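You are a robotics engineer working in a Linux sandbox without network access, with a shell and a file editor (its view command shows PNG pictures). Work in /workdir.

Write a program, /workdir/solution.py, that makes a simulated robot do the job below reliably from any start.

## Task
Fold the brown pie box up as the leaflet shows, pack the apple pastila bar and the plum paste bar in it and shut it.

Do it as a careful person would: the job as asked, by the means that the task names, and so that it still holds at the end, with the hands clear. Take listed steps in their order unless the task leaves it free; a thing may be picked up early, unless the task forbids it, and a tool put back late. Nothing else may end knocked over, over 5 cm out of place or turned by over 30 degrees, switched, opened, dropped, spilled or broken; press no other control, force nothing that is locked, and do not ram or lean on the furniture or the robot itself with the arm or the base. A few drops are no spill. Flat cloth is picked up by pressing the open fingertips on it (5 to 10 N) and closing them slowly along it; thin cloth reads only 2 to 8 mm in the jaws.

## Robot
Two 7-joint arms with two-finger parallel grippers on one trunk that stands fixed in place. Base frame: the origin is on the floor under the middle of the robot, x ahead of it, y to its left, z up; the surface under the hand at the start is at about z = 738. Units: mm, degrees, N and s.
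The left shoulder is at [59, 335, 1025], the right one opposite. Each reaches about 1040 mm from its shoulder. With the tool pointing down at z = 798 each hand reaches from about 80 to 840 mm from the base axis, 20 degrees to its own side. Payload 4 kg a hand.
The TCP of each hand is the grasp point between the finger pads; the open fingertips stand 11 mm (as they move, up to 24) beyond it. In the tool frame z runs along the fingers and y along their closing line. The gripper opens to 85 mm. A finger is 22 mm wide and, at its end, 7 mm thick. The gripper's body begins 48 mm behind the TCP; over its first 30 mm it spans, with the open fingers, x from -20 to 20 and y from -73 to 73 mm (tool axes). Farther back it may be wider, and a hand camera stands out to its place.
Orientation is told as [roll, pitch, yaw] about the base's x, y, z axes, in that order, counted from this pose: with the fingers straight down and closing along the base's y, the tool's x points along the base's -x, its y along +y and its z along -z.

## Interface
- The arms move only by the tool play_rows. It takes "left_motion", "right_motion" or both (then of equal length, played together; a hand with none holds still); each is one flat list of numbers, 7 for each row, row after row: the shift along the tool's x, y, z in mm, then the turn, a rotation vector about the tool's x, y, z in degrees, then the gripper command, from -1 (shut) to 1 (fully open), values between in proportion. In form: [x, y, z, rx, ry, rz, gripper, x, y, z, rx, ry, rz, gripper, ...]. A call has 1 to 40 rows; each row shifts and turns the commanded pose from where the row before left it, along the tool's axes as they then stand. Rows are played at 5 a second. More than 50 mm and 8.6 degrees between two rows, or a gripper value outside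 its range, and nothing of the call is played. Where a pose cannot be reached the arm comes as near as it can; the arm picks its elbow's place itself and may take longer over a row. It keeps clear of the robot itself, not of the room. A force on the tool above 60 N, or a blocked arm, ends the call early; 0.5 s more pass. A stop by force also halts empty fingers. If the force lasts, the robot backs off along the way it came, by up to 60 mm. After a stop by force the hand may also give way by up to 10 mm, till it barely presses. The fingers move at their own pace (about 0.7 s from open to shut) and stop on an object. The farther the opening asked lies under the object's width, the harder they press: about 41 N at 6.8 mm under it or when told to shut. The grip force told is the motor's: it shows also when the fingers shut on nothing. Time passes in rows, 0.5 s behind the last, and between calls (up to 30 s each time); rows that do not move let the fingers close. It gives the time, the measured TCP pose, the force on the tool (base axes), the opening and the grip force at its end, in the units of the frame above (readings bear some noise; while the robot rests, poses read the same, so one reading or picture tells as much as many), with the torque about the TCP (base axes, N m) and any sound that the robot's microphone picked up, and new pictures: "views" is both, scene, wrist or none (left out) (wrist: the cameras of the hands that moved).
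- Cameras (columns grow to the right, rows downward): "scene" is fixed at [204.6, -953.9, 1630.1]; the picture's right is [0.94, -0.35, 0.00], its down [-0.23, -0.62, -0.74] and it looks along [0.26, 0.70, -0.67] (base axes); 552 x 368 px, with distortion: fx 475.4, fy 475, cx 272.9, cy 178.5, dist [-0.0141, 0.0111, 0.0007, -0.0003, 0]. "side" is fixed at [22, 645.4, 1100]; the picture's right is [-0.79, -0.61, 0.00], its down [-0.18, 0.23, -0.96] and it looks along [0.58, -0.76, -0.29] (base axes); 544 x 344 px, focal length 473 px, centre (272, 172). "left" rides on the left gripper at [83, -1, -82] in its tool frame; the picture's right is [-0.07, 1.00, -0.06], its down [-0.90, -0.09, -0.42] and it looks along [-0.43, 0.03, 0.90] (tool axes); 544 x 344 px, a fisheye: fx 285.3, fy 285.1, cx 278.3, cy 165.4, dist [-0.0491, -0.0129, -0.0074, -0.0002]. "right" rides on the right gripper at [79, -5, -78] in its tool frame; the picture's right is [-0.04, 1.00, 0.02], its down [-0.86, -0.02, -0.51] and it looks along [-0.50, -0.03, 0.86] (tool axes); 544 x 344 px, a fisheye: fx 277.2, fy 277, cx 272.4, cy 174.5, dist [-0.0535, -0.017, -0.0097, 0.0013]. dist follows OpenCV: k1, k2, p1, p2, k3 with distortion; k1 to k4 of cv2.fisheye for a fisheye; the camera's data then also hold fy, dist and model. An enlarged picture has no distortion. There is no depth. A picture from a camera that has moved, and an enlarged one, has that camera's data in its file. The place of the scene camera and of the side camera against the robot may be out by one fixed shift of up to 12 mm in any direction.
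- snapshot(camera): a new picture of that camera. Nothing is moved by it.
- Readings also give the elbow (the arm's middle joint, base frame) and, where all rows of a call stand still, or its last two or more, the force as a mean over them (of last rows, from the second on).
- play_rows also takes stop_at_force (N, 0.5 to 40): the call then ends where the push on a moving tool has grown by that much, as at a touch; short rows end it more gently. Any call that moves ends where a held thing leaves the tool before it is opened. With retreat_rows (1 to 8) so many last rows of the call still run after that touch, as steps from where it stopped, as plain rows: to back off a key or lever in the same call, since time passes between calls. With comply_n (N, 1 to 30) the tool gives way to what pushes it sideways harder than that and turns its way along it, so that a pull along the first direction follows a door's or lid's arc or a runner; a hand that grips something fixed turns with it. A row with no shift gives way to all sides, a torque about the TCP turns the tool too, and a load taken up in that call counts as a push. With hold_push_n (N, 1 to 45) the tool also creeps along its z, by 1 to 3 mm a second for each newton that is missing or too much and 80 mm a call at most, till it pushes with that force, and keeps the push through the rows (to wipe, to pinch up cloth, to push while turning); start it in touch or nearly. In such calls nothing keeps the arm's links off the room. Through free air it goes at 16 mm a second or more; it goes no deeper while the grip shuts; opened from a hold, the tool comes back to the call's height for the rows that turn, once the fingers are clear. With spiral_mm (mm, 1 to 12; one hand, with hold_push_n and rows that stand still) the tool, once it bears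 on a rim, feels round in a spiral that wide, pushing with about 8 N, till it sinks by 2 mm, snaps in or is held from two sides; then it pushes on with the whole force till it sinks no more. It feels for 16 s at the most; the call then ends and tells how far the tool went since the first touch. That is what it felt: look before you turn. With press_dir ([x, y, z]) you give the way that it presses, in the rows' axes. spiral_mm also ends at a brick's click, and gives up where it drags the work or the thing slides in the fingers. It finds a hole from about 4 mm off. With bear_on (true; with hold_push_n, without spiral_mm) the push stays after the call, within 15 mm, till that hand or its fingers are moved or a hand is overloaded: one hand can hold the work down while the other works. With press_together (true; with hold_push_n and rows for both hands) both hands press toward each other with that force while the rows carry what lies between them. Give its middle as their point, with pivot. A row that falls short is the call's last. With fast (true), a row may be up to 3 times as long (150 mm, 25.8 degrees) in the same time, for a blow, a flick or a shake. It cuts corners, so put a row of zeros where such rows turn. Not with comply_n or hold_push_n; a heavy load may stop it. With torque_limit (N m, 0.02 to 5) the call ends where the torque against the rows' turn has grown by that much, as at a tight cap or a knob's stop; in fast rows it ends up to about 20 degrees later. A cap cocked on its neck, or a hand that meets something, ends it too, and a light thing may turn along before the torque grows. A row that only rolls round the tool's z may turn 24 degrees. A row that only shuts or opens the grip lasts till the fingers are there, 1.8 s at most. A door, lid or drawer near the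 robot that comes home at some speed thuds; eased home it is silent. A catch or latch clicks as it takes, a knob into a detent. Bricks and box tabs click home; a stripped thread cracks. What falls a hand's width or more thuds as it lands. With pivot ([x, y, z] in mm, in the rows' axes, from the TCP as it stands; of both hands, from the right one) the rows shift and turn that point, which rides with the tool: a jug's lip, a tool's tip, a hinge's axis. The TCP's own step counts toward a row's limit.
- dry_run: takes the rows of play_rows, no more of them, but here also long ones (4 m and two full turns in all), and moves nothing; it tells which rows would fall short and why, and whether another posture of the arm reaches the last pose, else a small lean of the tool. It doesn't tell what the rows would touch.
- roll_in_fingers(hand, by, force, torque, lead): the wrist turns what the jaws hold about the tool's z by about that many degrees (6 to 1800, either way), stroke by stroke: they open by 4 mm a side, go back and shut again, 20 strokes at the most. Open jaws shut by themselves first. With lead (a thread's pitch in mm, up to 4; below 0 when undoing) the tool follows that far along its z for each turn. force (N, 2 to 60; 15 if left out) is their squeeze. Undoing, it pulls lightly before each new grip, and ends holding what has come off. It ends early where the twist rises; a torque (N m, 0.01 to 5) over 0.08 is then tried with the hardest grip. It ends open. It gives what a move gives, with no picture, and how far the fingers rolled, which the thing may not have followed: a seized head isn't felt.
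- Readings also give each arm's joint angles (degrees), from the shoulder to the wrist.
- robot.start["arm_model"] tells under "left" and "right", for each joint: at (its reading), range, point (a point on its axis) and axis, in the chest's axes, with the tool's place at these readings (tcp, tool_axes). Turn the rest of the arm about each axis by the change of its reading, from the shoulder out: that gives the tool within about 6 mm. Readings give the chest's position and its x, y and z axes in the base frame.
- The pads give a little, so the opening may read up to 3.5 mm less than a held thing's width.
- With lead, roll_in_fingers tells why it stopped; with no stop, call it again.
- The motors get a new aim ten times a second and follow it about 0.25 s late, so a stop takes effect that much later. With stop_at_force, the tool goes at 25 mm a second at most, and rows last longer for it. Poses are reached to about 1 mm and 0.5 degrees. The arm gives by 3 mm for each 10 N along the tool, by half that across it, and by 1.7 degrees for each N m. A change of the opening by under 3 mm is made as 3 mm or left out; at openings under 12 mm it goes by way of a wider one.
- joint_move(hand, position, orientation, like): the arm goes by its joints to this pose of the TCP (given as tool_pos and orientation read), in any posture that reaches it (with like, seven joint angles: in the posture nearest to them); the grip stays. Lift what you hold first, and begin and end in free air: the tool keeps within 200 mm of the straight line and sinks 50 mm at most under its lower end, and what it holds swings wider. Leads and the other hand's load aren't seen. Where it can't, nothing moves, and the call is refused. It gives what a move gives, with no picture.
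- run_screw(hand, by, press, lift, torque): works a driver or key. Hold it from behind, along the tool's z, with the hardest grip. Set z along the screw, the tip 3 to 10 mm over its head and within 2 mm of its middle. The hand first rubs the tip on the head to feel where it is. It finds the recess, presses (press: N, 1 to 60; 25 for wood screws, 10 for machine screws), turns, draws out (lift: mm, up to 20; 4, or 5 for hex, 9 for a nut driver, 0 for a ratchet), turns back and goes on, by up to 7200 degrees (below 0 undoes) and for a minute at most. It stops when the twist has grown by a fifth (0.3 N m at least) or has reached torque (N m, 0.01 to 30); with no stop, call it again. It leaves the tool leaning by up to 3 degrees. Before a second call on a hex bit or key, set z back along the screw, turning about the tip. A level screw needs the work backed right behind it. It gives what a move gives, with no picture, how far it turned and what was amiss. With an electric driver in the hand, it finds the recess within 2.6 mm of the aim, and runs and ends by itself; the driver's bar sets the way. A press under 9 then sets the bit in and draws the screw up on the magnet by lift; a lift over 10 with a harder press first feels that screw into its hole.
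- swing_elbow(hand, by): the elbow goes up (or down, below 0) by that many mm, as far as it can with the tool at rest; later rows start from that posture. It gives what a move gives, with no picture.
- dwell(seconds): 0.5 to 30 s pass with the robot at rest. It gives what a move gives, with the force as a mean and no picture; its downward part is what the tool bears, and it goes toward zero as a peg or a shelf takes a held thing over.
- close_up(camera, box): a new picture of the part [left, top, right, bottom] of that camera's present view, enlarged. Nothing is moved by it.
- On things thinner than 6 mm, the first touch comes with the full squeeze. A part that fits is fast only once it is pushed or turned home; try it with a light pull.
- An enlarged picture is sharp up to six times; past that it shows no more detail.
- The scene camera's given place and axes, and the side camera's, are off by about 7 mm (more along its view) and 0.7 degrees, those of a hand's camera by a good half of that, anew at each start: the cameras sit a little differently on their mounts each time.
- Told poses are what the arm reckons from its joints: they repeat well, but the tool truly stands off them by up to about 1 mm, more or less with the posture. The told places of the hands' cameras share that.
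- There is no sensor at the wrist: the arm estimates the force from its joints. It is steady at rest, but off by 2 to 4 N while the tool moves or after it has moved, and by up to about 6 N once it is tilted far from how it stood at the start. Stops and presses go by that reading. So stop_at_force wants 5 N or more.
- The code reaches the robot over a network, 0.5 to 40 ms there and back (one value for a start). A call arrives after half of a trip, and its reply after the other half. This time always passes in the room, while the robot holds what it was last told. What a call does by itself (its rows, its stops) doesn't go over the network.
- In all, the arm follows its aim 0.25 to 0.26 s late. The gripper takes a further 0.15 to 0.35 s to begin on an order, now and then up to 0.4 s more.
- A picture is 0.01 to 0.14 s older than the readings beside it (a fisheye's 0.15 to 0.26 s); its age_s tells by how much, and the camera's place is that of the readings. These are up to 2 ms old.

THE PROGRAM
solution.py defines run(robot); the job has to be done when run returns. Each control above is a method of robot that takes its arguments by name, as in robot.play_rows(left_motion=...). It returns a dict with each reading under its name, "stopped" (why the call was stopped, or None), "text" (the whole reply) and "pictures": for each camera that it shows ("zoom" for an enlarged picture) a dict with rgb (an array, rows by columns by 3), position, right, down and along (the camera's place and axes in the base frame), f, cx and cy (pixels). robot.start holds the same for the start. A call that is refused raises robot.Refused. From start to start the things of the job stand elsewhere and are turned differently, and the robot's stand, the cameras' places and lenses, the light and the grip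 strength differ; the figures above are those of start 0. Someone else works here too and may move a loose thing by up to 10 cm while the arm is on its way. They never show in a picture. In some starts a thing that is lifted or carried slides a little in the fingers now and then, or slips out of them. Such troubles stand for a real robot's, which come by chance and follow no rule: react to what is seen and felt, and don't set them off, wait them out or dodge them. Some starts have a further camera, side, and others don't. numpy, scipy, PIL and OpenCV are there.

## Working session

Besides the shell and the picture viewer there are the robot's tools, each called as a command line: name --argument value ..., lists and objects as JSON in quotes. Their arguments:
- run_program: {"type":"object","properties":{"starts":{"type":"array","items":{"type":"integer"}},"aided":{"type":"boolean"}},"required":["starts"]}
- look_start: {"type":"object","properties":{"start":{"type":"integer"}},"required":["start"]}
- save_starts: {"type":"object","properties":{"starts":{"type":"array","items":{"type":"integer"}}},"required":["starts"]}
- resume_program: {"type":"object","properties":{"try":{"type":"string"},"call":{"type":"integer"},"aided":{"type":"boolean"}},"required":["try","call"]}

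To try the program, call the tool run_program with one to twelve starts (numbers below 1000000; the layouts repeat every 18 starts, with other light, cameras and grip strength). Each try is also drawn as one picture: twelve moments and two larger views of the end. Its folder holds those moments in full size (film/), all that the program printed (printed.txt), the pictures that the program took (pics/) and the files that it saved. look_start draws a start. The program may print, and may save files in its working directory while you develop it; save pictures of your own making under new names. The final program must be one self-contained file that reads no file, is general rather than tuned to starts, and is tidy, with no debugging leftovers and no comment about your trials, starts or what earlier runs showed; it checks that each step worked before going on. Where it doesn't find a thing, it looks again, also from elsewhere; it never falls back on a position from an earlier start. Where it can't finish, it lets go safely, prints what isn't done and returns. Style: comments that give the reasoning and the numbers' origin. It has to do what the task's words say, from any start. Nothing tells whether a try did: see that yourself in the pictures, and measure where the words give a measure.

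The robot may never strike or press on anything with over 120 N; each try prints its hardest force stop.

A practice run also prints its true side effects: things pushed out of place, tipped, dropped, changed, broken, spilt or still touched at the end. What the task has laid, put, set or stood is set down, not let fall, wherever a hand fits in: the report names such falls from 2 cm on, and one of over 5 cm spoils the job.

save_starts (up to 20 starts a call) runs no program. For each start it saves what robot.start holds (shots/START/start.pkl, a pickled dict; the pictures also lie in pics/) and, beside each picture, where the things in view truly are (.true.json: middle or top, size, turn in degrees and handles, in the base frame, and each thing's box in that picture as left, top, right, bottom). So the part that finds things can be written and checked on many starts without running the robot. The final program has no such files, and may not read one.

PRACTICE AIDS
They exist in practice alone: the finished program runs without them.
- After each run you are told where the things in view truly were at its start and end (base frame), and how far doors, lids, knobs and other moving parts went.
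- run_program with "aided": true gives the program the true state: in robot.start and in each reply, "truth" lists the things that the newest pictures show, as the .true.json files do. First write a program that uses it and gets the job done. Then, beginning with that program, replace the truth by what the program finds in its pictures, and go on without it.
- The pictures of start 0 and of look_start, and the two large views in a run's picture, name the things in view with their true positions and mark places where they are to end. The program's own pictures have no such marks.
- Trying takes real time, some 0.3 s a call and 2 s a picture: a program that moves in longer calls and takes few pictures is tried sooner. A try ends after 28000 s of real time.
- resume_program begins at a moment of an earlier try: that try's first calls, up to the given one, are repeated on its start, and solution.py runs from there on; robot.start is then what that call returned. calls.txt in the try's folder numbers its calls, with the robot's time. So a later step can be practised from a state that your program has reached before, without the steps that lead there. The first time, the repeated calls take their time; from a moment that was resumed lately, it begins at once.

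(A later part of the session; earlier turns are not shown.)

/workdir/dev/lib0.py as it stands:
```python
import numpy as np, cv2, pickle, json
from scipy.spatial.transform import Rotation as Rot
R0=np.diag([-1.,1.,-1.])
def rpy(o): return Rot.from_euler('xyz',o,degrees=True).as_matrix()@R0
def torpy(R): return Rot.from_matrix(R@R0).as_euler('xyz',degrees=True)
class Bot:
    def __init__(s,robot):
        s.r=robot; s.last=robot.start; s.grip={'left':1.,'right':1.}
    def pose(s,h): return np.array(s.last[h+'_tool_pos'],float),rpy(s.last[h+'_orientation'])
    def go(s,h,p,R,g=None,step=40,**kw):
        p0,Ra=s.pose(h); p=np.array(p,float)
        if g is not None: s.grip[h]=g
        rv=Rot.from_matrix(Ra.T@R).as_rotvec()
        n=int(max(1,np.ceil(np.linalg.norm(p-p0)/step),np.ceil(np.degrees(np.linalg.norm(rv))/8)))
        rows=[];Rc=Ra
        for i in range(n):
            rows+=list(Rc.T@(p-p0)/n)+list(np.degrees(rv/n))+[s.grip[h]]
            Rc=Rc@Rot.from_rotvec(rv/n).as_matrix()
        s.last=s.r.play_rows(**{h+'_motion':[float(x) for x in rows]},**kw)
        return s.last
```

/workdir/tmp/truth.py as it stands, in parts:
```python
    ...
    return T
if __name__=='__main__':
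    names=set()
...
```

run_program --starts '[6]' --aided true

```text
start 6: the program ran to its end; ended at 6 s after 14 calls; force stops 0; side effects: none; picture: runs/002_start6/film.png
truly, at the start (base frame, mm): brown pie box middle [443.0, -267.0, 739.0], turned 167.0 degrees; apple pastila bar middle [410.0, 18.0, 756.0], turned -79.0 degrees; brown pie box inside top [443.0, -269.0, 740.0], turned 167.0 degrees; plum paste bar middle [493.0, 55.0, 756.0], turned -77.0 degrees; brown pie box left back ear middle [521.0, -396.0, 739.0], turned to 0.0 degrees (shut 90.0, open 0.0); pie box leaflet middle [701.0, -343.0, 870.0], turned -105.0 degrees; brown pie box back wall middle [419.0, -375.0, 739.0], turned to -0.0 degrees (shut 90.0, open 0.0); brown pie box left side middle [545.0, -289.0, 739.0], turned to -0.0 degrees (shut 90.0, open 0.0); brown pie box left lid wing middle [486.0, -502.0, 739.0], turned to 0.0 degrees (shut 90.0, open 0.0); brown pie box lid middle [396.0, -478.0, 739.0], turned to 0.0 degrees (shut 90.0, open 0.0); brown pie box right back ear middle [318.0, -351.0, 739.0], turned to 0.0 degrees (shut 90.0, open 0.0); brown pie box left front ear middle [569.0, -182.0, 739.0], turned to -0.0 degrees (shut 90.0, open 0.0); sweets board middle [450.0, 27.0, 743.0], turned 3.0 degrees; brown pie box right lid wing middle [305.0, -461.0, 739.0], turned to 0.0 degrees (shut 90.0, open 0.0); brown pie box lid flap middle [374.0, -576.0, 739.0], turned to 0.0 degrees (shut 90.0, open 0.0); brown pie box right side middle [342.0, -244.0, 739.0], turned to -0.0 degrees (shut 90.0, open 0.0)
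truly, at the end (base frame, mm): brown pie box middle [443.0, -267.0, 739.0], turned 167.0 degrees; apple pastila bar middle [410.0, 18.0, 756.0], turned -79.0 degrees; brown pie box inside top [443.0, -269.0, 740.0], turned 167.0 degrees; plum paste bar middle [493.0, 55.0, 756.0], turned -77.0 degrees; brown pie box front wall middle [468.0, -159.0, 739.0], turned to -0.0 degrees (shut 90.0, open 0.0); brown pie box wall top middle [474.0, -129.0, 739.0], turned to -0.0 degrees (shut 90.0, open 0.0); brown pie box inner wall middle [481.0, -99.0, 739.0], turned to -0.0 degrees (shut 90.0, open 0.0); brown pie box left front ear middle [569.0, -182.0, 739.0], turned to -0.0 degrees (shut 90.0, open 0.0); brown pie box right front ear middle [366.0, -137.0, 739.0], turned to -0.0 degrees (shut 90.0, open 0.0); brown pie box left side middle [545.0, -289.0, 739.0], turned to -0.0 degrees (shut 90.0, open 0.0); brown pie box right side middle [342.0, -244.0, 739.0], turned to -0.0 degrees (shut 90.0, open 0.0); brown pie box back wall middle [419.0, -375.0, 739.0], turned to -0.0 degrees (shut 90.0, open 0.0); sweets board middle [450.0, 27.0, 743.0], turned 3.0 degrees; brown pie box left back ear middle [521.0, -396.0, 739.0], turned to 0.0 degrees (shut 90.0, open 0.0); brown pie box right back ear middle [318.0, -351.0, 739.0], turned to 0.0 degrees (shut 90.0, open 0.0); pie box leaflet middle [701.0, -343.0, 870.0], turned -105.0 degrees
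truly, parts that move: brown pie box left back ear turns from 90 (shut) to 0 (open) degrees: 0 at the start, 0 to 0 on the way, 0 at the end; brown pie box back wall turns from 90 (shut) to 0 (open) degrees: -0 at the start, -0 to -0 on the way, -0 at the end; brown pie box left side turns from 90 (shut) to 0 (open) degrees: -0 at the start, -0 to -0 on the way, -0 at the end; brown pie box left lid wing turns from 90 (shut) to 0 (open) degrees: 0 at the start, 0 to 0 on the way, 0 at the end; brown pie box lid turns from 90 (shut) to 0 (open) degrees: 0 at the start, 0 to 0 on the way, 0 at the end; brown pie box right back ear turns from 90 (shut) to 0 (open) degrees: 0 at the start, 0 to 0 on the way, 0 at the end; brown pie box left front ear turns from 90 (shut) to 0 (open) degrees: -0 at the start, -0 to -0 on the way, -0 at the end; brown pie box right lid wing turns from 90 (shut) to 0 (open) degrees: 0 at the start, 0 to 0 on the way, 0 at the end
aste bar', 'centre': [493.0, 55.0, 756.0], 'size': [108.0, 44.0, 21.0], 'yaw': -77.0, 'tilt': 0, 'foot_top_z': [746.0, 767.0]}
{'name': 'brown pie box front wall', 'centre': [468.0, -159.0, 739.0], 'moves': 'turns', 'axis': [0.98, -0.22, 0.0], 'pivot': [462.0, -185.0, 739.0], 'now': -0.0, 'shut_open': [90.0, 0.0]}
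{'name': 'brown pie box wall top', 'centre': [474.0, -129.0, 739.0], 'moves': 'turns', 'axis': [0.98, -0.22, 0.0], 'pivot': [473.0, -132.0, 739.0], 'now': -0.0, 'shut_open': [90.0, 0.0]}
{'name': 'brown pie box inner wall', 'centre': [481.0, -99.0, 739.0], 'handles': [[485.0, -81.0, 739.0]], 'moves': 'turns', 'axis': [0.98, -0.22, 0.0], 'pivot': [475.0, -126.0, 739.0], 'now': -0.0, 'shut_open': [90.0, 0.0]}
{'name': 'brown pie box left front ear', 'centre': [569.0, -182.0, 739.0], 'handles': [[563.0, -158.0, 739.0]], 'moves': 'turns', 'axis': [0.98, -0.22, 0.0], 'pivot': [563.0, -211.0, 739.0], 'now': -0.0, 'shut_open': [90.0, 0.0]}
{'name': 'brown pie box right front ear', 'centre': [366.0, -137.0, 739.0], 'handles': [[375.0, -116.0, 739.0]], 'moves': 'turns', 'axis': [0.98, -0.22, 0.0], 'pivot': [359.0, -166.0, 739.0], 'now': -0.0, 'shut_open': [90.0, 0.0]}
{'name': 'brown pie box left side', 'centre': [545.0, -289.0, 739.0], 'moves': 'turns', 'axis': [-0.22, -0.98, 0.0], 'pivot': [518.0, -283.0, 739.0], 'now': -0.0, 'shut_open': [90.0, 0.0]}
{'name': 'brown pie box right side', 'centre': [342.0, -244.0, 739.0], 'moves': 'turns', 'axis': [0.22, 0.98, 0.0], 'pivot': [368.0, -250.0, 739.0], 'now': -0.0, 'shut_open': [90.0, 0.0]}
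{'name': 'brown pie box back wall', 'centre': [419.0, -375.0, 739.0], 'moves': 'turns', 'axis': [-0.98, 0.22, 0.0], 'pivot': [425.0, -348.0, 739.0], 'now': -0.0, 'shut_open': [90.0, 0.0]}
{'name': 'sweets board', 'centre': [450.0, 27.0, 743.0], 'size': [178.0, 168.0, 12.0], 'yaw': 3.0, 'tilt': 0, 'foot_top_z': [737.0, 749.0]}
{'name': 'brown pie box left back ear', 'centre': [521.0, -396.0, 739.0], 'handles': [[505.0, -416.0, 739.0]], 'moves': 'turns', 'axis': [-0.98, 0.22, 0.0], 'pivot': [528.0, -368.0, 739.0], 'now': 0.0, 'shut_open': [90.0, 0.0]}
{'name': 'brown pie box right back ear', 'centre': [318.0, -351.0, 739.0], 'handles': [[318.0, -374.0, 739.0]], 'moves': 'turns', 'axis': [-0.98, 0.22, 0.0], 'pivot': [324.0, -322.0, 739.0], 'now': 0.0, 'shut_open': [90.0, 0.0]}
{'name': 'pie box leaflet', 'centre': [701.0, -343.0, 870.0], 'size': [420.0, 193.0, 265.0], 'yaw': -105.0, 'tilt': 0, 'foot_top_z': [737.0, 1003.0]}
```

```bash
cd /workdir; ls -R runs/002_start6; cat runs/002_start6/calls.txt | cut -c1-300; head -40 runs/002_start6/printed.txt | cut -c1-700; grep -v "^{'name" runs/002_start6/printed.txt | tail -50
```

```text
runs/002_start6:
calls.txt
film
film.png
pics
printed.txt
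solution.py

runs/002_start6/film:
00_0s.png
01_0s.png
02_2s.png
03_2s.png
04_2s.png
05_4s.png
06_4s.png
07_6s.png
08_6s.png
09_6s.png
10_6s.png
11_6s.png

runs/002_start6/pics:
000_left.json
000_left.png
000_right.json
000_right.png
000_scene.json
000_scene.png
000_side.json
000_side.png
001_right.json
001_right.png
001_scene.json
001_scene.png
002_zoom.json
002_zoom.png
003_zoom.json
003_zoom.png
004_zoom.json
004_zoom.png
005_zoom.json
005_zoom.png
006_zoom.json
006_zoom.png
007_zoom.json
007_zoom.png
008_zoom.json
008_zoom.png
009_zoom.json
009_zoom.png
010_zoom.json
010_zoom.png
011_zoom.json
011_zoom.png
012_right.json
012_right.png
012_scene.json
012_scene.png
013_right.json
013_right.png
013_scene.json
013_scene.png
014_zoom.json
014_zoom.png
1 1.8 s play_rows
2 1.8 s close_up
3 1.9 s close_up
4 1.9 s close_up
5 2.0 s close_up
6 2.0 s close_up
7 2.1 s close_up
8 2.1 s close_up
9 2.1 s close_up
10 2.2 s close_up
11 2.2 s close_up
12 4.2 s play_rows
13 5.9 s play_rows
14 5.9 s close_up
['Refused', 'start']
clock: 1.8
left_tool_pos: [538.1, 73.4, 1050.2]
left_orientation: [-0.1, 0.1, -0.1]
left_force: [1.9, 1.1, 1.8]
left_torque: [-0.3, 0.22, 0.11]
left_gripper_width: 85.3
left_grip_force: 0.1
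left_joint angles: [15.7, 35.3, -25.5, 59.7, 14.3, 87.8, 142.5]
left_elbow: [292.8, 270.0, 1370.0]
right_tool_pos: [430.0, -270.1, 1000.4]
right_orientation: [0.1, -25.2, -15.2]
right_force: [-1.7, 1.4, 1.0]
right_torque: [0.01, -0.12, -0.06]
right_gripper_width: 85.3
right_grip_force: 0.1
right_joint angles: [100.2, 31.4, 113.4, 124.3, -37.2, 47.5, -164.6]
right_elbow: [33.8, -107.0, 1381.2]
right joints allow a turn about the tool's z of: [40.0, -360.0]
chest position: [-0.2, -0.1, 1024.9]
chest axes: [[1.0, 0.0, 0.0], [0.0, 1.0, 0.0], [0.0, 0.0, 1.0]]
dict_keys(['stopped', 'text', 'clock', 'left_tool_pos', 'left_orientation', 'left_force', 'left_torque', 'left_gripper_width', 'left_grip_force', 'left_joint angles', 'left_elbow', 'right_tool_pos', 'right_orientation', 'right_force', 'right_torque', 'right_gripper_width', 'right_grip_force', 'right_joint angles', 'right_elbow', "right joints allow a turn about the tool's z of", 'chest position', 'chest axes', 'truth', 'pictures'])
{'name': 'brown pie box', 'centre': [443.0, -267.0, 739.0], 'size': [153.0, 167.0, 3.0], 'yaw': 167.0, 'tilt': 0, 'foot_top_z': [737.0, 740.0]}
{'name': 'apple pastila bar', 'centre': [410.0, 18.0, 756.0], 'size': [108.0, 44.0, 21.0], 'yaw': -79.0, 'tilt': 0, 'foot_top_z': [746.0, 767.0]}
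{'name': 'brown pie box inside', 'top': [443.0, -269.0, 740.0], 'size': [126.0, 130.0], 'yaw': 167.0}
{'name': 'plum paste bar', 'centre': [493.0, 55.0, 756.0], 'size': [108.0, 44.0, 21.0], 'yaw': -77.0, 'tilt': 0, 'foot_top_z': [746.0, 767.0]}
{'name': 'brown pie box right side', 'centre': [342.0, -244.0, 739.0], 'moves': 'turns', 'axis': [0.22, 0.98, 0.0], 'pivot': [368.0, -250.0, 739.0], 'now': -0.0, 'shut_open': [90.0, 0.0]}
{'name': 'brown pie box back wall', 'centre': [419.0, -375.0, 739.0], 'moves': 'turns', 'axis': [-0.98, 0.22, 0.0], 'pivot': [425.0, -348.0, 739.0], 'now': -0.0, 'shut_open': [90.0, 0.0]}
{'name': 'brown pie box left side', 'centre': [545.0, -289.0, 739.0], 'moves': 'turns', 'axis': [-0.22, -0.98, 0.0], 'pivot': [518.0, -283.0, 739.0], 'now': -0.0, 'shut_open': [90.0, 0.0]}
{'name': 'brown pie box front wall', 'centre': [468.0, -159.0, 739.0], 'moves': 'turns', 'axis': [0.98, -0.22, 0.0], 'pivot': [462.0, -185.0, 739.0], 'now': -0.0, 'shut_open': [90.0, 0.0]}
{'name': 'brown pie box right back ear', 'centre': [318.0, -351.0, 739.0], 'handles': [[318.0, -374.0, 739.0]], 'moves': 'turns', 'axis': [-0.98, 0.22, 0.0], 'pivot': [324.0, -322.0, 739.0], 'now': 0.0, 'shut_open': [90.0, 0.0]}
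{'name': 'brown pie box right front ear', 'centre': [366.0, -137.0, 739.0], 'handles': [[375.0, -116.0, 739.0]], 'moves': 'turns', 'axis': [0.98, -0.22, 0.0], 'pivot': [359.0, -166.0, 739.0], 'now': -0.0, 'shut_open': [90.0, 0.0]}
{'name': 'brown pie box wall top', 'centre': [474.0, -129.0, 739.0], 'moves': 'turns', 'axis': [0.98, -0.22, 0.0], 'pivot': [473.0, -132.0, 739.0], 'now': -0.0, 'shut_open': [90.0, 0.0]}
{'name': 'brown pie box left back ear', 'centre': [521.0, -396.0, 739.0], 'handles': [[505.0, -416.0, 739.0]], 'moves': 'turns', 'axis': [-0.98, 0.22, 0.0], 'pivot': [528.0, -368.0, 739.0], 'now': 0.0, 'shut_open': [90.0, 0.0]}
{'name': 'brown pie box left front ear', 'centre': [569.0, -182.0, 739.0], 'handles': [[563.0, -158.0, 739.0]], 'moves': 'turns', 'axis': [0.98, -0.22, 0.0], 'pivot': [563.0, -211.0, 739.0], 'now': -0.0, 'shut_open': [90.0, 0.0]}
{'name': 'brown pie box inner wall', 'centre': [481.0, -99.0, 739.0], 'handles': [[485.0, -81.0, 739.0]], 'moves': 'turns', 'axis': [0.98, -0.22, 0.0], 'pivot': [475.0, -126.0, 739.0], 'now': -0.0, 'shut_open': [90.0, 0.0]}
{'name': 'sweets board', 'centre': [450.0, 27.0, 743.0], 'size': [178.0, 168.0, 12.0], 'yaw': 3.0, 'tilt': 0, 'foot_top_z': [737.0, 749.0]}
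{'name': 'pie box leaflet', 'centre': [701.0, -343.0, 870.0], 'size': [420.0, 193.0, 265.0], 'yaw': -105.0, 'tilt': 0, 'foot_top_z': [737.0, 1003.0]}
0.84 times; it has an f, cx and cy of its own
{'position': array([ 329. , -248.1, 1037.4]), 'right': array([ 0.1747,  0.983 , -0.0556]), 'down': array([ 0.6624, -0.0756,  0.7453]), 'along': array([ 0.7284, -0.1671, -0.6644]), 'f': 239.0, 'cx': 267.3, 'cy': 314.6, 'age_s': 0.197, 'rgb': (544, 544, 3)}
['Refused', 'start']
clock: 1.8
left_tool_pos: [538.1, 73.4, 1050.2]
left_orientation: [-0.1, 0.1, -0.1]
left_force: [1.9, 1.1, 1.8]
left_torque: [-0.3, 0.22, 0.11]
left_gripper_width: 85.3
left_grip_force: 0.1
left_joint angles: [15.7, 35.3, -25.5, 59.7, 14.3, 87.8, 142.5]
left_elbow: [292.8, 270.0, 1370.0]
right_tool_pos: [430.0, -270.1, 1000.4]
right_orientation: [0.1, -25.2, -15.2]
right_force: [-1.7, 1.4, 1.0]
right_torque: [0.01, -0.12, -0.06]
right_gripper_width: 85.3
right_grip_force: 0.1
right_joint angles: [100.2, 31.4, 113.4, 124.3, -37.2, 47.5, -164.6]
right_elbow: [33.8, -107.0, 1381.2]
right joints allow a turn about the tool's z of: [40.0, -360.0]
chest position: [-0.2, -0.1, 1024.9]
chest axes: [[1.0, 0.0, 0.0], [0.0, 1.0, 0.0], [0.0, 0.0, 1.0]]
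dict_keys(['stopped', 'text', 'clock', 'left_tool_pos', 'left_orientation', 'left_force', 'left_torque', 'left_gripper_width', 'left_grip_force', 'left_joint angles', 'left_elbow', 'right_tool_pos', 'right_orientation', 'right_force', 'right_torque', 'right_gripper_width', 'right_grip_force', 'right_joint angles', 'right_elbow', "right joints allow a turn about the tool's z of", 'chest position', 'chest axes', 'truth', 'pictures'])
0.84 times; it has an f, cx and cy of its own
{'position': array([ 329. , -248.1, 1037.4]), 'right': array([ 0.1747,  0.983 , -0.0556]), 'down': array([ 0.6624, -0.0756,  0.7453]), 'along': array([ 0.7284, -0.1671, -0.6644]), 'f': 239.0, 'cx': 267.3, 'cy': 314.6, 'age_s': 0.197, 'rgb': (544, 544, 3)}
clock: 4.2
left_tool_pos: [538.3, 73.4, 1050.4]
left_orientation: [-0.1, -0.1, -0.1]
left_force: [2.6, 1.9, 2.5]
left_torque: [-0.39, 0.26, 0.04]
left_gripper_width: 85.3
left_grip_force: 0.1
left_joint angles: [15.7, 35.2, -25.5, 59.8, 14.3, 87.7, 142.5]
left_elbow: [293.0, 270.9, 1370.0]
right_tool_pos: [429.7, -299.3, 999.9]
right_orientation: [0.0, 28.6, -12.9]
right_force: [-0.6, -0.3, -1.0]
right_torque: [0.01, 0.13, -0.04]
right_gripper_width: 85.3
right_grip_force: 0.1
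right_joint angles: [34.9, 44.7, 68.8, 80.8, -31.3, 108.8, -158.5]
right_elbow: [311.9, -166.2, 1319.1]
right joints allow a turn about the tool's z of: [30.0, -360.0]
chest position: [-0.1, -0.1, 1024.9]
chest axes: [[1.0, 0.0, -0.0001], [0.0, 1.0, 0.0], [0.0001, 0.0, 1.0]]
```

View /workdir/runs/002_start6/film.png

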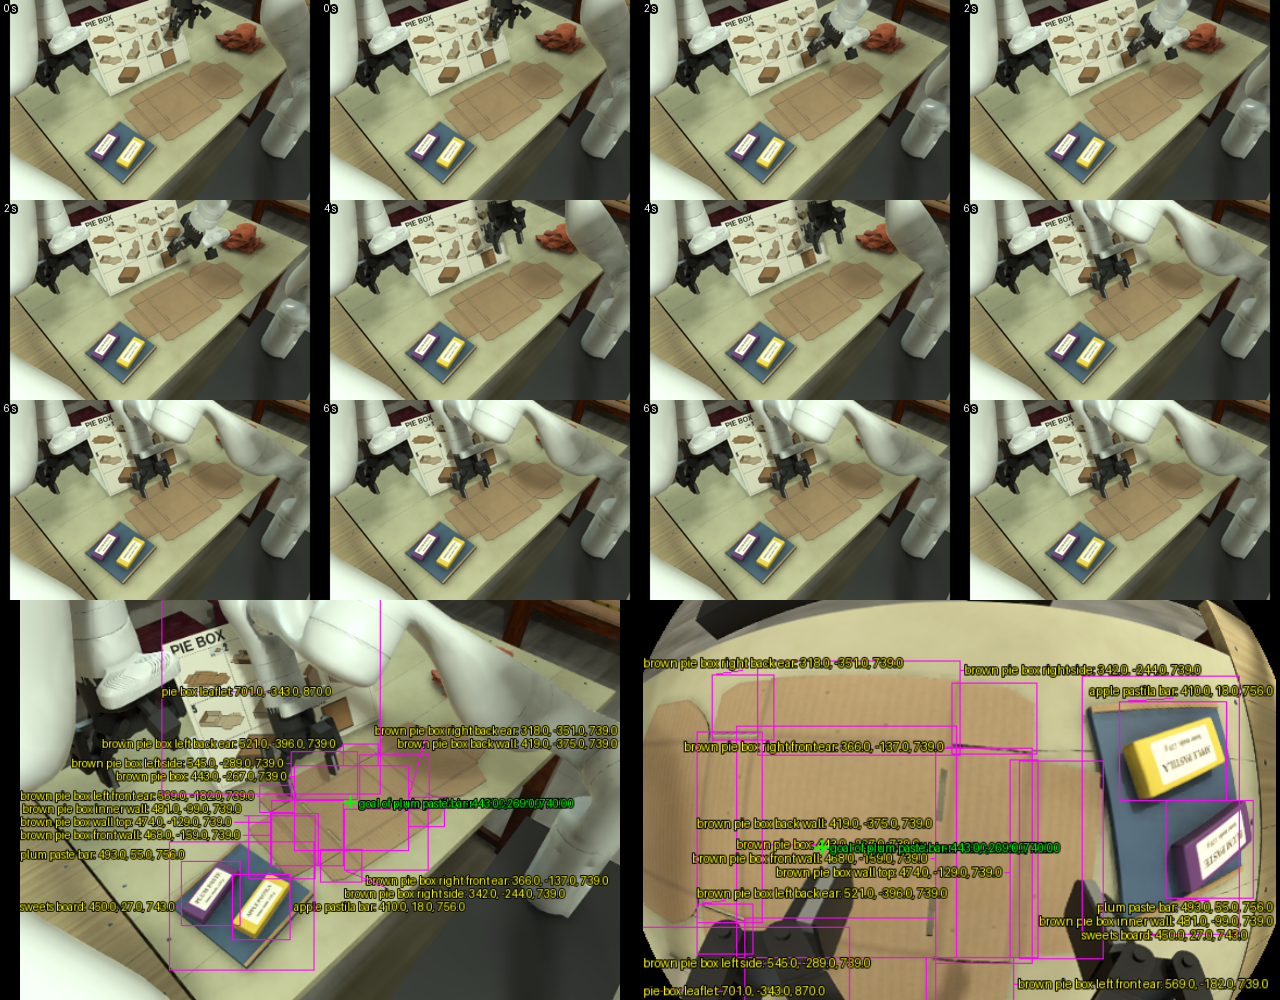

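```bash
cd /workdir; cat > tmp/mont.py <<'E'
import sys,cv2,numpy as np,os
def mont(files,out,cols=3,w=544,rot=False,label=True):
    ims=[]
    for f in files:
        im=cv2.imread(f)
        if rot: im=im[::-1,::-1].copy()
        im=cv2.resize(im,(w,int(im.shape[0]*w/im.shape[1])),interpolation=cv2.INTER_CUBIC if w>im.shape[1] else cv2.INTER_AREA)
        if label: cv2.putText(im,os.path.basename(f)[:-4],(3,14),0,0.45,(0,255,0),1)
        ims.append(im)
    h=max(i.shape[0] for i in ims)
    ims=[np.vstack([i,np.zeros((h-i.shape[0],w,3),np.uint8)]) for i in ims]
    while len(ims)%cols: ims.append(np.zeros_like(ims[0]))
    cv2.imwrite(out,np.vstack([np.hstack(ims[r:r+cols]) for r in range(0,len(ims),cols)]))
if __name__=='__main__':
    a=sys.argv[1:]
    rot='-r' in a; a=[x for x in a if x!='-r']
    mont(a[2:],'/workdir/tmp/m.png',int(a[0]),int(a[1]),rot)
E
cd runs/002_start6/pics; python3 /workdir/tmp/mont.py -r 2 800 001_right.png 012_right.png 013_right.png 014_zoom.png
```

```text
(no output)
```

View /workdir/tmp/m.png

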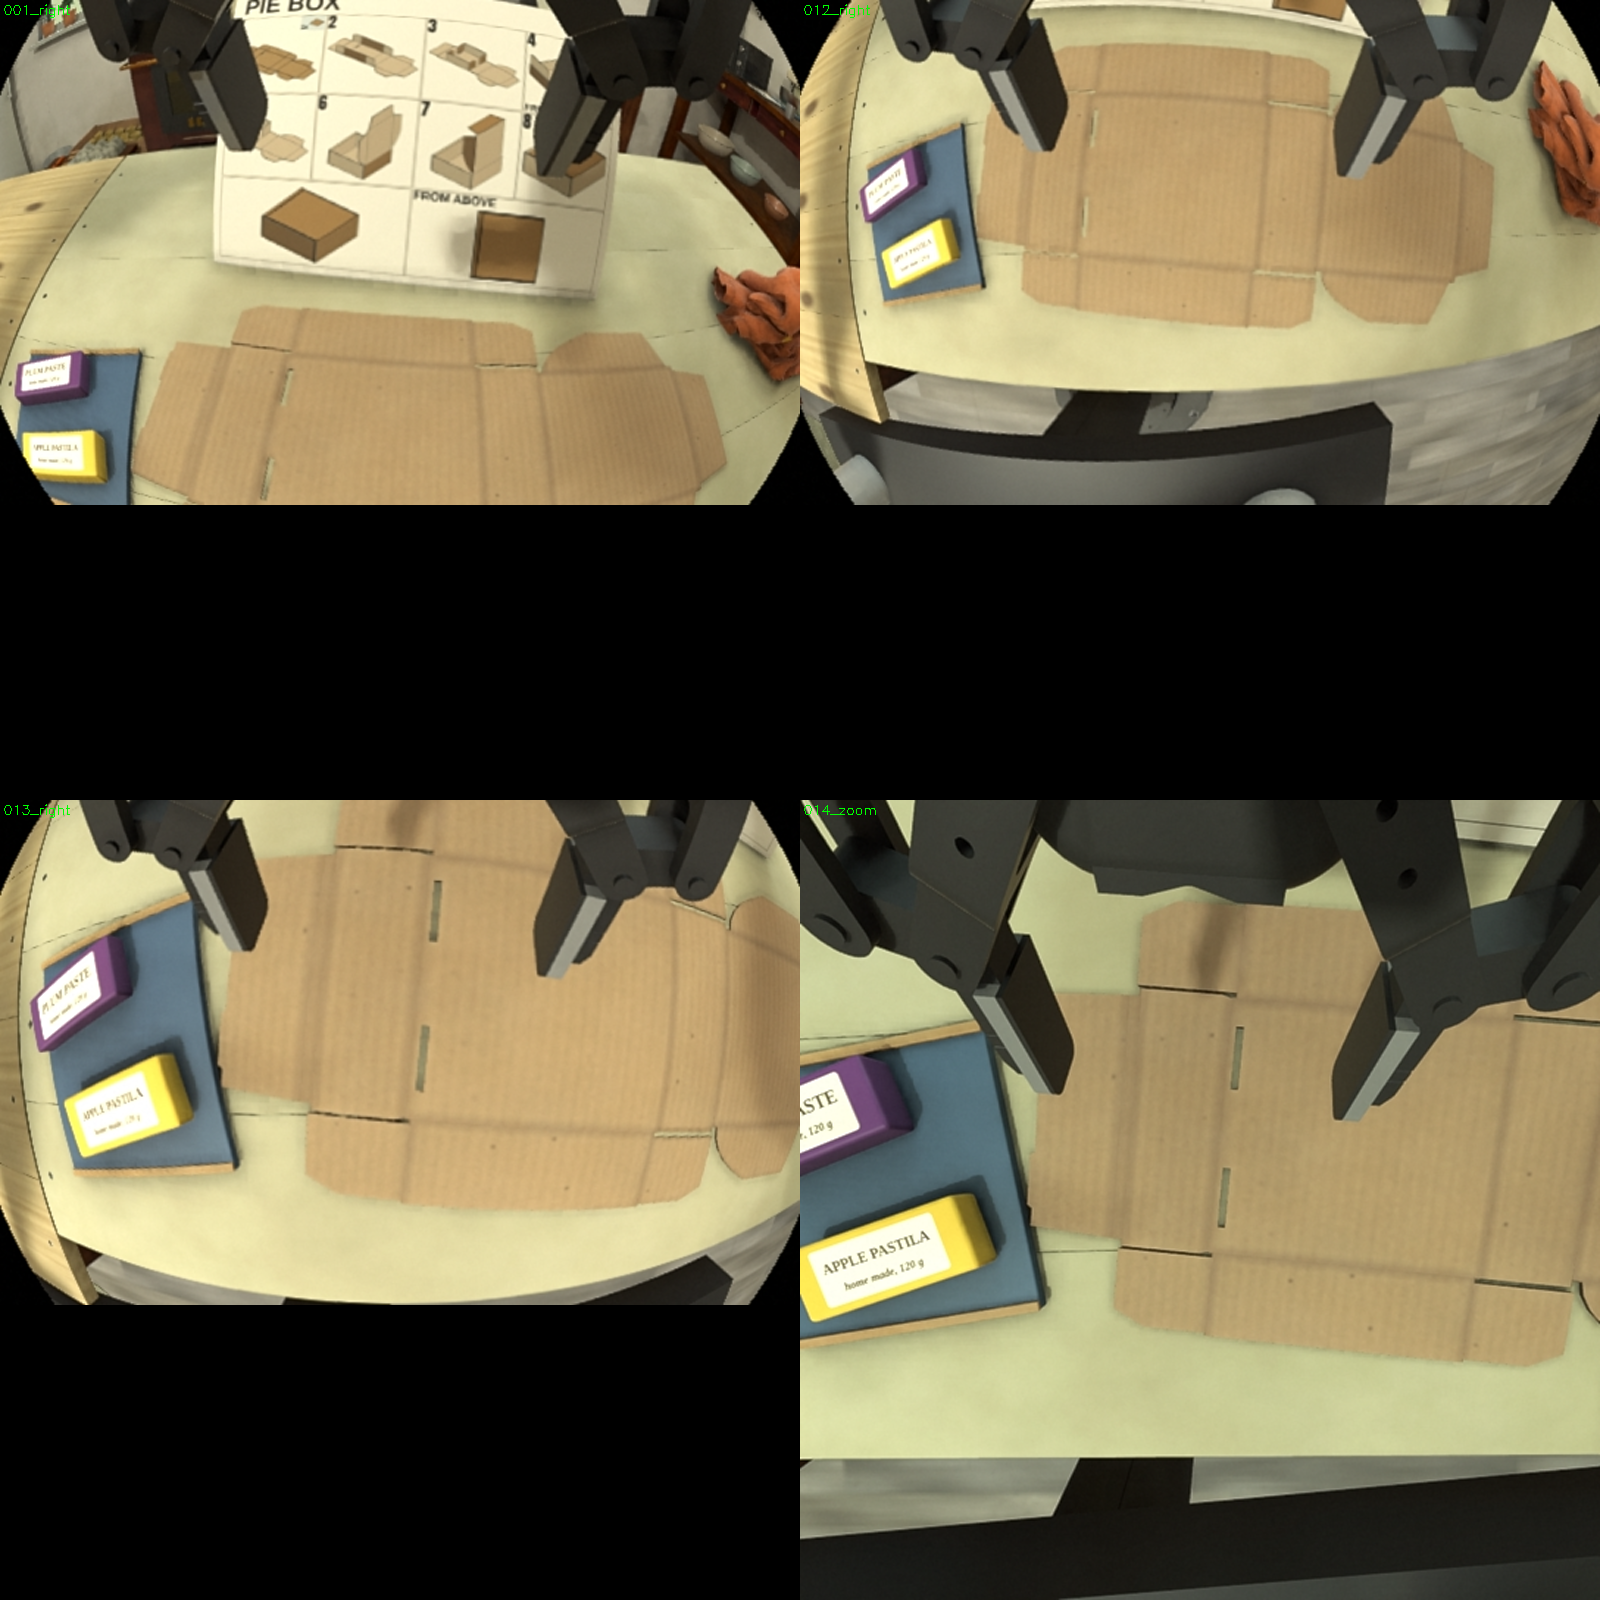

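```bash
cd /workdir; cat dev/lib0.py > solution.py; cat >> solution.py <<'E'
def run(robot):
    b=Bot(robot)
    T={t['name']:t for t in robot.start['truth']}
    L=T['pie box leaflet']; print(L)
    c=np.array(L['centre']); a=np.radians(L['yaw']); u=np.array([np.cos(a),np.sin(a),0]); n=np.array([np.sin(a),-np.cos(a),0])
    if n[0]>0: n=-n
    yaw=np.degrees(np.arctan2(-n[1],-n[0]))
    r=b.go('right',c+n*190+[0,0,200],rpy([0,-35,yaw]),views='both')
    print(r['text'])
    for y in [200,140,80]:
        for x in [350,270,190,110]:
            robot.close_up(camera='right',box=[x,y,x+100,y+80])
E
```

```text
(no output)
```

run_program --starts '[5]' --aided true

```text
start 5: the program crashed; ended at 0 s after 0 calls; force stops 0; side effects: none; picture: runs/003_start5/film.png
truly, at the start (base frame, mm): brown pie box middle [588.0, 8.0, 742.0], turned -131.0 degrees; apple pastila bar middle [655.0, 350.0, 760.0], turned -167.0 degrees; brown pie box inside top [589.0, 7.0, 743.0], turned -131.0 degrees; plum paste bar middle [593.0, 422.0, 760.0], turned 43.0 degrees; sweets board middle [626.0, 372.0, 747.0], turned -47.0 degrees; brown pie box right front ear middle [440.0, -10.0, 742.0], turned to -0.0 degrees (shut 90.0, open 0.0); brown pie box right side middle [515.0, -76.0, 742.0], turned to -0.0 degrees (shut 90.0, open 0.0); brown pie box wall top middle [491.0, 93.0, 742.0], turned to -0.0 degrees (shut 90.0, open 0.0); brown pie box inner wall middle [468.0, 113.0, 742.0], turned to 0.0 degrees (shut 90.0, open 0.0); brown pie box front wall middle [514.0, 73.0, 742.0], turned to -0.0 degrees (shut 90.0, open 0.0); brown pie box left front ear middle [586.0, 158.0, 742.0], turned to -0.0 degrees (shut 90.0, open 0.0); brown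 pie box right back ear middle [589.0, -140.0, 742.0], turned to 0.0 degrees (shut 90.0, open 0.0); brown pie box back wall middle [663.0, -57.0, 742.0], turned to -0.0 degrees (shut 90.0, open 0.0)
truly, at the end (base frame, mm): brown pie box middle [588.0, 8.0, 742.0], turned -131.0 degrees; apple pastila bar middle [655.0, 350.0, 760.0], turned -167.0 degrees; brown pie box inside top [589.0, 7.0, 743.0], turned -131.0 degrees; plum paste bar middle [593.0, 422.0, 760.0], turned 43.0 degrees; sweets board middle [626.0, 372.0, 747.0], turned -47.0 degrees; brown pie box right front ear middle [440.0, -10.0, 742.0], turned to -0.0 degrees (shut 90.0, open 0.0); brown pie box right side middle [515.0, -76.0, 742.0], turned to -0.0 degrees (shut 90.0, open 0.0); brown pie box wall top middle [491.0, 93.0, 742.0], turned to -0.0 degrees (shut 90.0, open 0.0); brown pie box inner wall middle [468.0, 113.0, 742.0], turned to 0.0 degrees (shut 90.0, open 0.0); brown pie box front wall middle [514.0, 73.0, 742.0], turned to -0.0 degrees (shut 90.0, open 0.0); brown pie box left front ear middle [586.0, 158.0, 742.0], turned to -0.0 degrees (shut 90.0, open 0.0); brown pie box right back ear middle [589.0, -140.0, 742.0], turned to 0.0 degrees (shut 90.0, open 0.0); brown pie box back wall middle [663.0, -57.0, 742.0], turned to -0.0 degrees (shut 90.0, open 0.0)
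truly, parts that move: brown pie box right front ear turns from 90 (shut) to 0 (open) degrees: -0 at the start, -0 to -0 on the way, -0 at the end; brown pie box right side turns from 90 (shut) to 0 (open) degrees: -0 at the start, -0 to -0 on the way, -0 at the end; brown pie box wall top turns from 90 (shut) to 0 (open) degrees: -0 at the start, -0 to -0 on the way, -0 at the end; brown pie box inner wall turns from 90 (shut) to 0 (open) degrees: 0 at the start, 0 to 0 on the way, 0 at the end; brown pie box front wall turns from 90 (shut) to 0 (open) degrees: -0 at the start, -0 to -0 on the way, -0 at the end; brown pie box left front ear turns from 90 (shut) to 0 (open) degrees: -0 at the start, -0 to -0 on the way, -0 at the end; brown pie box right back ear turns from 90 (shut) to 0 (open) degrees: 0 at the start, 0 to 0 on the way, 0 at the end; brown pie box back wall turns from 90 (shut) to 0 (open) degrees: -0 at the start, -0 to -0 on the way, -0 at the end
Traceback (most recent call last):
  File "solution.py", line 24, in run
    L=T['pie box leaflet']; print(L)
      ~^^^^^^^^^^^^^^^^^^^
KeyError: 'pie box leaflet'
```

```bash
cd /workdir; cat dev/lib0.py > solution.py; cat >> solution.py <<'E'
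def run(robot):
    b=Bot(robot)
    T={t['name']:t for t in robot.start['truth']}
    L=T['pie box leaflet']; print(L)
    c=np.array(L['centre']); a=np.radians(L['yaw']); u=np.array([np.cos(a),np.sin(a),0]); n=np.array([np.sin(a),-np.cos(a),0])
    if n[0]>0: n=-n
    yaw=np.degrees(np.arctan2(-n[1],-n[0]))
    for du in [-150,-50,50,150]:
        r=b.go('right',c+n*70+u*du+[0,0,190],rpy([0,-22,yaw]),views='both')
        robot.close_up(camera='right',box=[190,60,370,310])
E
```

```text
(no output)
```

run_program --starts '[6]' --aided true

```text
start 6: the program ran to its end; ended at 7 s after 8 calls; force stops 0; side effects: none; picture: runs/004_start6/film.png
truly, at the start (base frame, mm): brown pie box middle [443.0, -267.0, 739.0], turned 167.0 degrees; apple pastila bar middle [410.0, 18.0, 756.0], turned -79.0 degrees; brown pie box inside top [443.0, -269.0, 740.0], turned 167.0 degrees; plum paste bar middle [493.0, 55.0, 756.0], turned -77.0 degrees; brown pie box left back ear middle [521.0, -396.0, 739.0], turned to 0.0 degrees (shut 90.0, open 0.0); pie box leaflet middle [701.0, -343.0, 870.0], turned -105.0 degrees; brown pie box back wall middle [419.0, -375.0, 739.0], turned to -0.0 degrees (shut 90.0, open 0.0); brown pie box left side middle [545.0, -289.0, 739.0], turned to -0.0 degrees (shut 90.0, open 0.0); brown pie box left lid wing middle [486.0, -502.0, 739.0], turned to 0.0 degrees (shut 90.0, open 0.0); brown pie box lid middle [396.0, -478.0, 739.0], turned to 0.0 degrees (shut 90.0, open 0.0); brown pie box right back ear middle [318.0, -351.0, 739.0], turned to 0.0 degrees (shut 90.0, open 0.0); brown pie box left front ear middle [569.0, -182.0, 739.0], turned to -0.0 degrees (shut 90.0, open 0.0); sweets board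 middle [450.0, 27.0, 743.0], turned 3.0 degrees; brown pie box right lid wing middle [305.0, -461.0, 739.0], turned to 0.0 degrees (shut 90.0, open 0.0); brown pie box lid flap middle [374.0, -576.0, 739.0], turned to 0.0 degrees (shut 90.0, open 0.0); brown pie box right side middle [342.0, -244.0, 739.0], turned to -0.0 degrees (shut 90.0, open 0.0)
truly, at the end (base frame, mm): brown pie box middle [443.0, -267.0, 739.0], turned 167.0 degrees; apple pastila bar middle [410.0, 18.0, 756.0], turned -79.0 degrees; brown pie box inside top [443.0, -269.0, 740.0], turned 167.0 degrees; plum paste bar middle [493.0, 55.0, 756.0], turned -77.0 degrees; pie box leaflet middle [701.0, -343.0, 870.0], turned -105.0 degrees; sweets board middle [450.0, 27.0, 743.0], turned 3.0 degrees; brown pie box left back ear middle [521.0, -396.0, 739.0], turned to 0.0 degrees (shut 90.0, open 0.0); brown pie box left lid wing middle [486.0, -502.0, 739.0], turned to 0.0 degrees (shut 90.0, open 0.0); brown pie box inner wall middle [481.0, -99.0, 739.0], turned to -0.0 degrees (shut 90.0, open 0.0); brown pie box left side middle [545.0, -289.0, 739.0], turned to -0.0 degrees (shut 90.0, open 0.0); brown pie box wall top middle [474.0, -129.0, 739.0], turned to -0.0 degrees (shut 90.0, open 0.0); brown pie box lid middle [396.0, -478.0, 739.0], turned to 0.0 degrees (shut 90.0, open 0.0); brown pie box back wall middle [419.0, -375.0, 739.0], turned to -0.0 degrees (shut 90.0, open 0.0); brown pie box front wall middle [468.0, -159.0, 739.0], turned to -0.0 degrees (shut 90.0, open 0.0); brown pie box lid flap middle [374.0, -576.0, 739.0], turned to 0.0 degrees (shut 90.0, open 0.0); brown pie box left front ear middle [569.0, -182.0, 739.0], turned to -0.0 degrees (shut 90.0, open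 0.0)
truly, parts that move: brown pie box left back ear turns from 90 (shut) to 0 (open) degrees: 0 at the start, 0 to 0 on the way, 0 at the end; brown pie box back wall turns from 90 (shut) to 0 (open) degrees: -0 at the start, -0 to -0 on the way, -0 at the end; brown pie box left side turns from 90 (shut) to 0 (open) degrees: -0 at the start, -0 to -0 on the way, -0 at the end; brown pie box left lid wing turns from 90 (shut) to 0 (open) degrees: 0 at the start, 0 to 0 on the way, 0 at the end; brown pie box lid turns from 90 (shut) to 0 (open) degrees: 0 at the start, 0 to 0 on the way, 0 at the end; brown pie box right back ear turns from 90 (shut) to 0 (open) degrees: 0 at the start, 0 to 0 on the way, 0 at the end; brown pie box left front ear turns from 90 (shut) to 0 (open) degrees: -0 at the start, -0 to -0 on the way, -0 at the end; brown pie box right lid wing turns from 90 (shut) to 0 (open) degrees: 0 at the start, 0 to 0 on the way, 0 at the end
{'name': 'pie box leaflet', 'centre': [701.0, -343.0, 870.0], 'size': [420.0, 193.0, 265.0], 'yaw': -105.0, 'tilt': 0, 'foot_top_z': [737.0, 1003.0]}
```

```bash
cd /workdir/runs/004_start6/pics; python3 /workdir/tmp/mont.py -r 2 800 *zoom.png
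```

```text
(no output)
```

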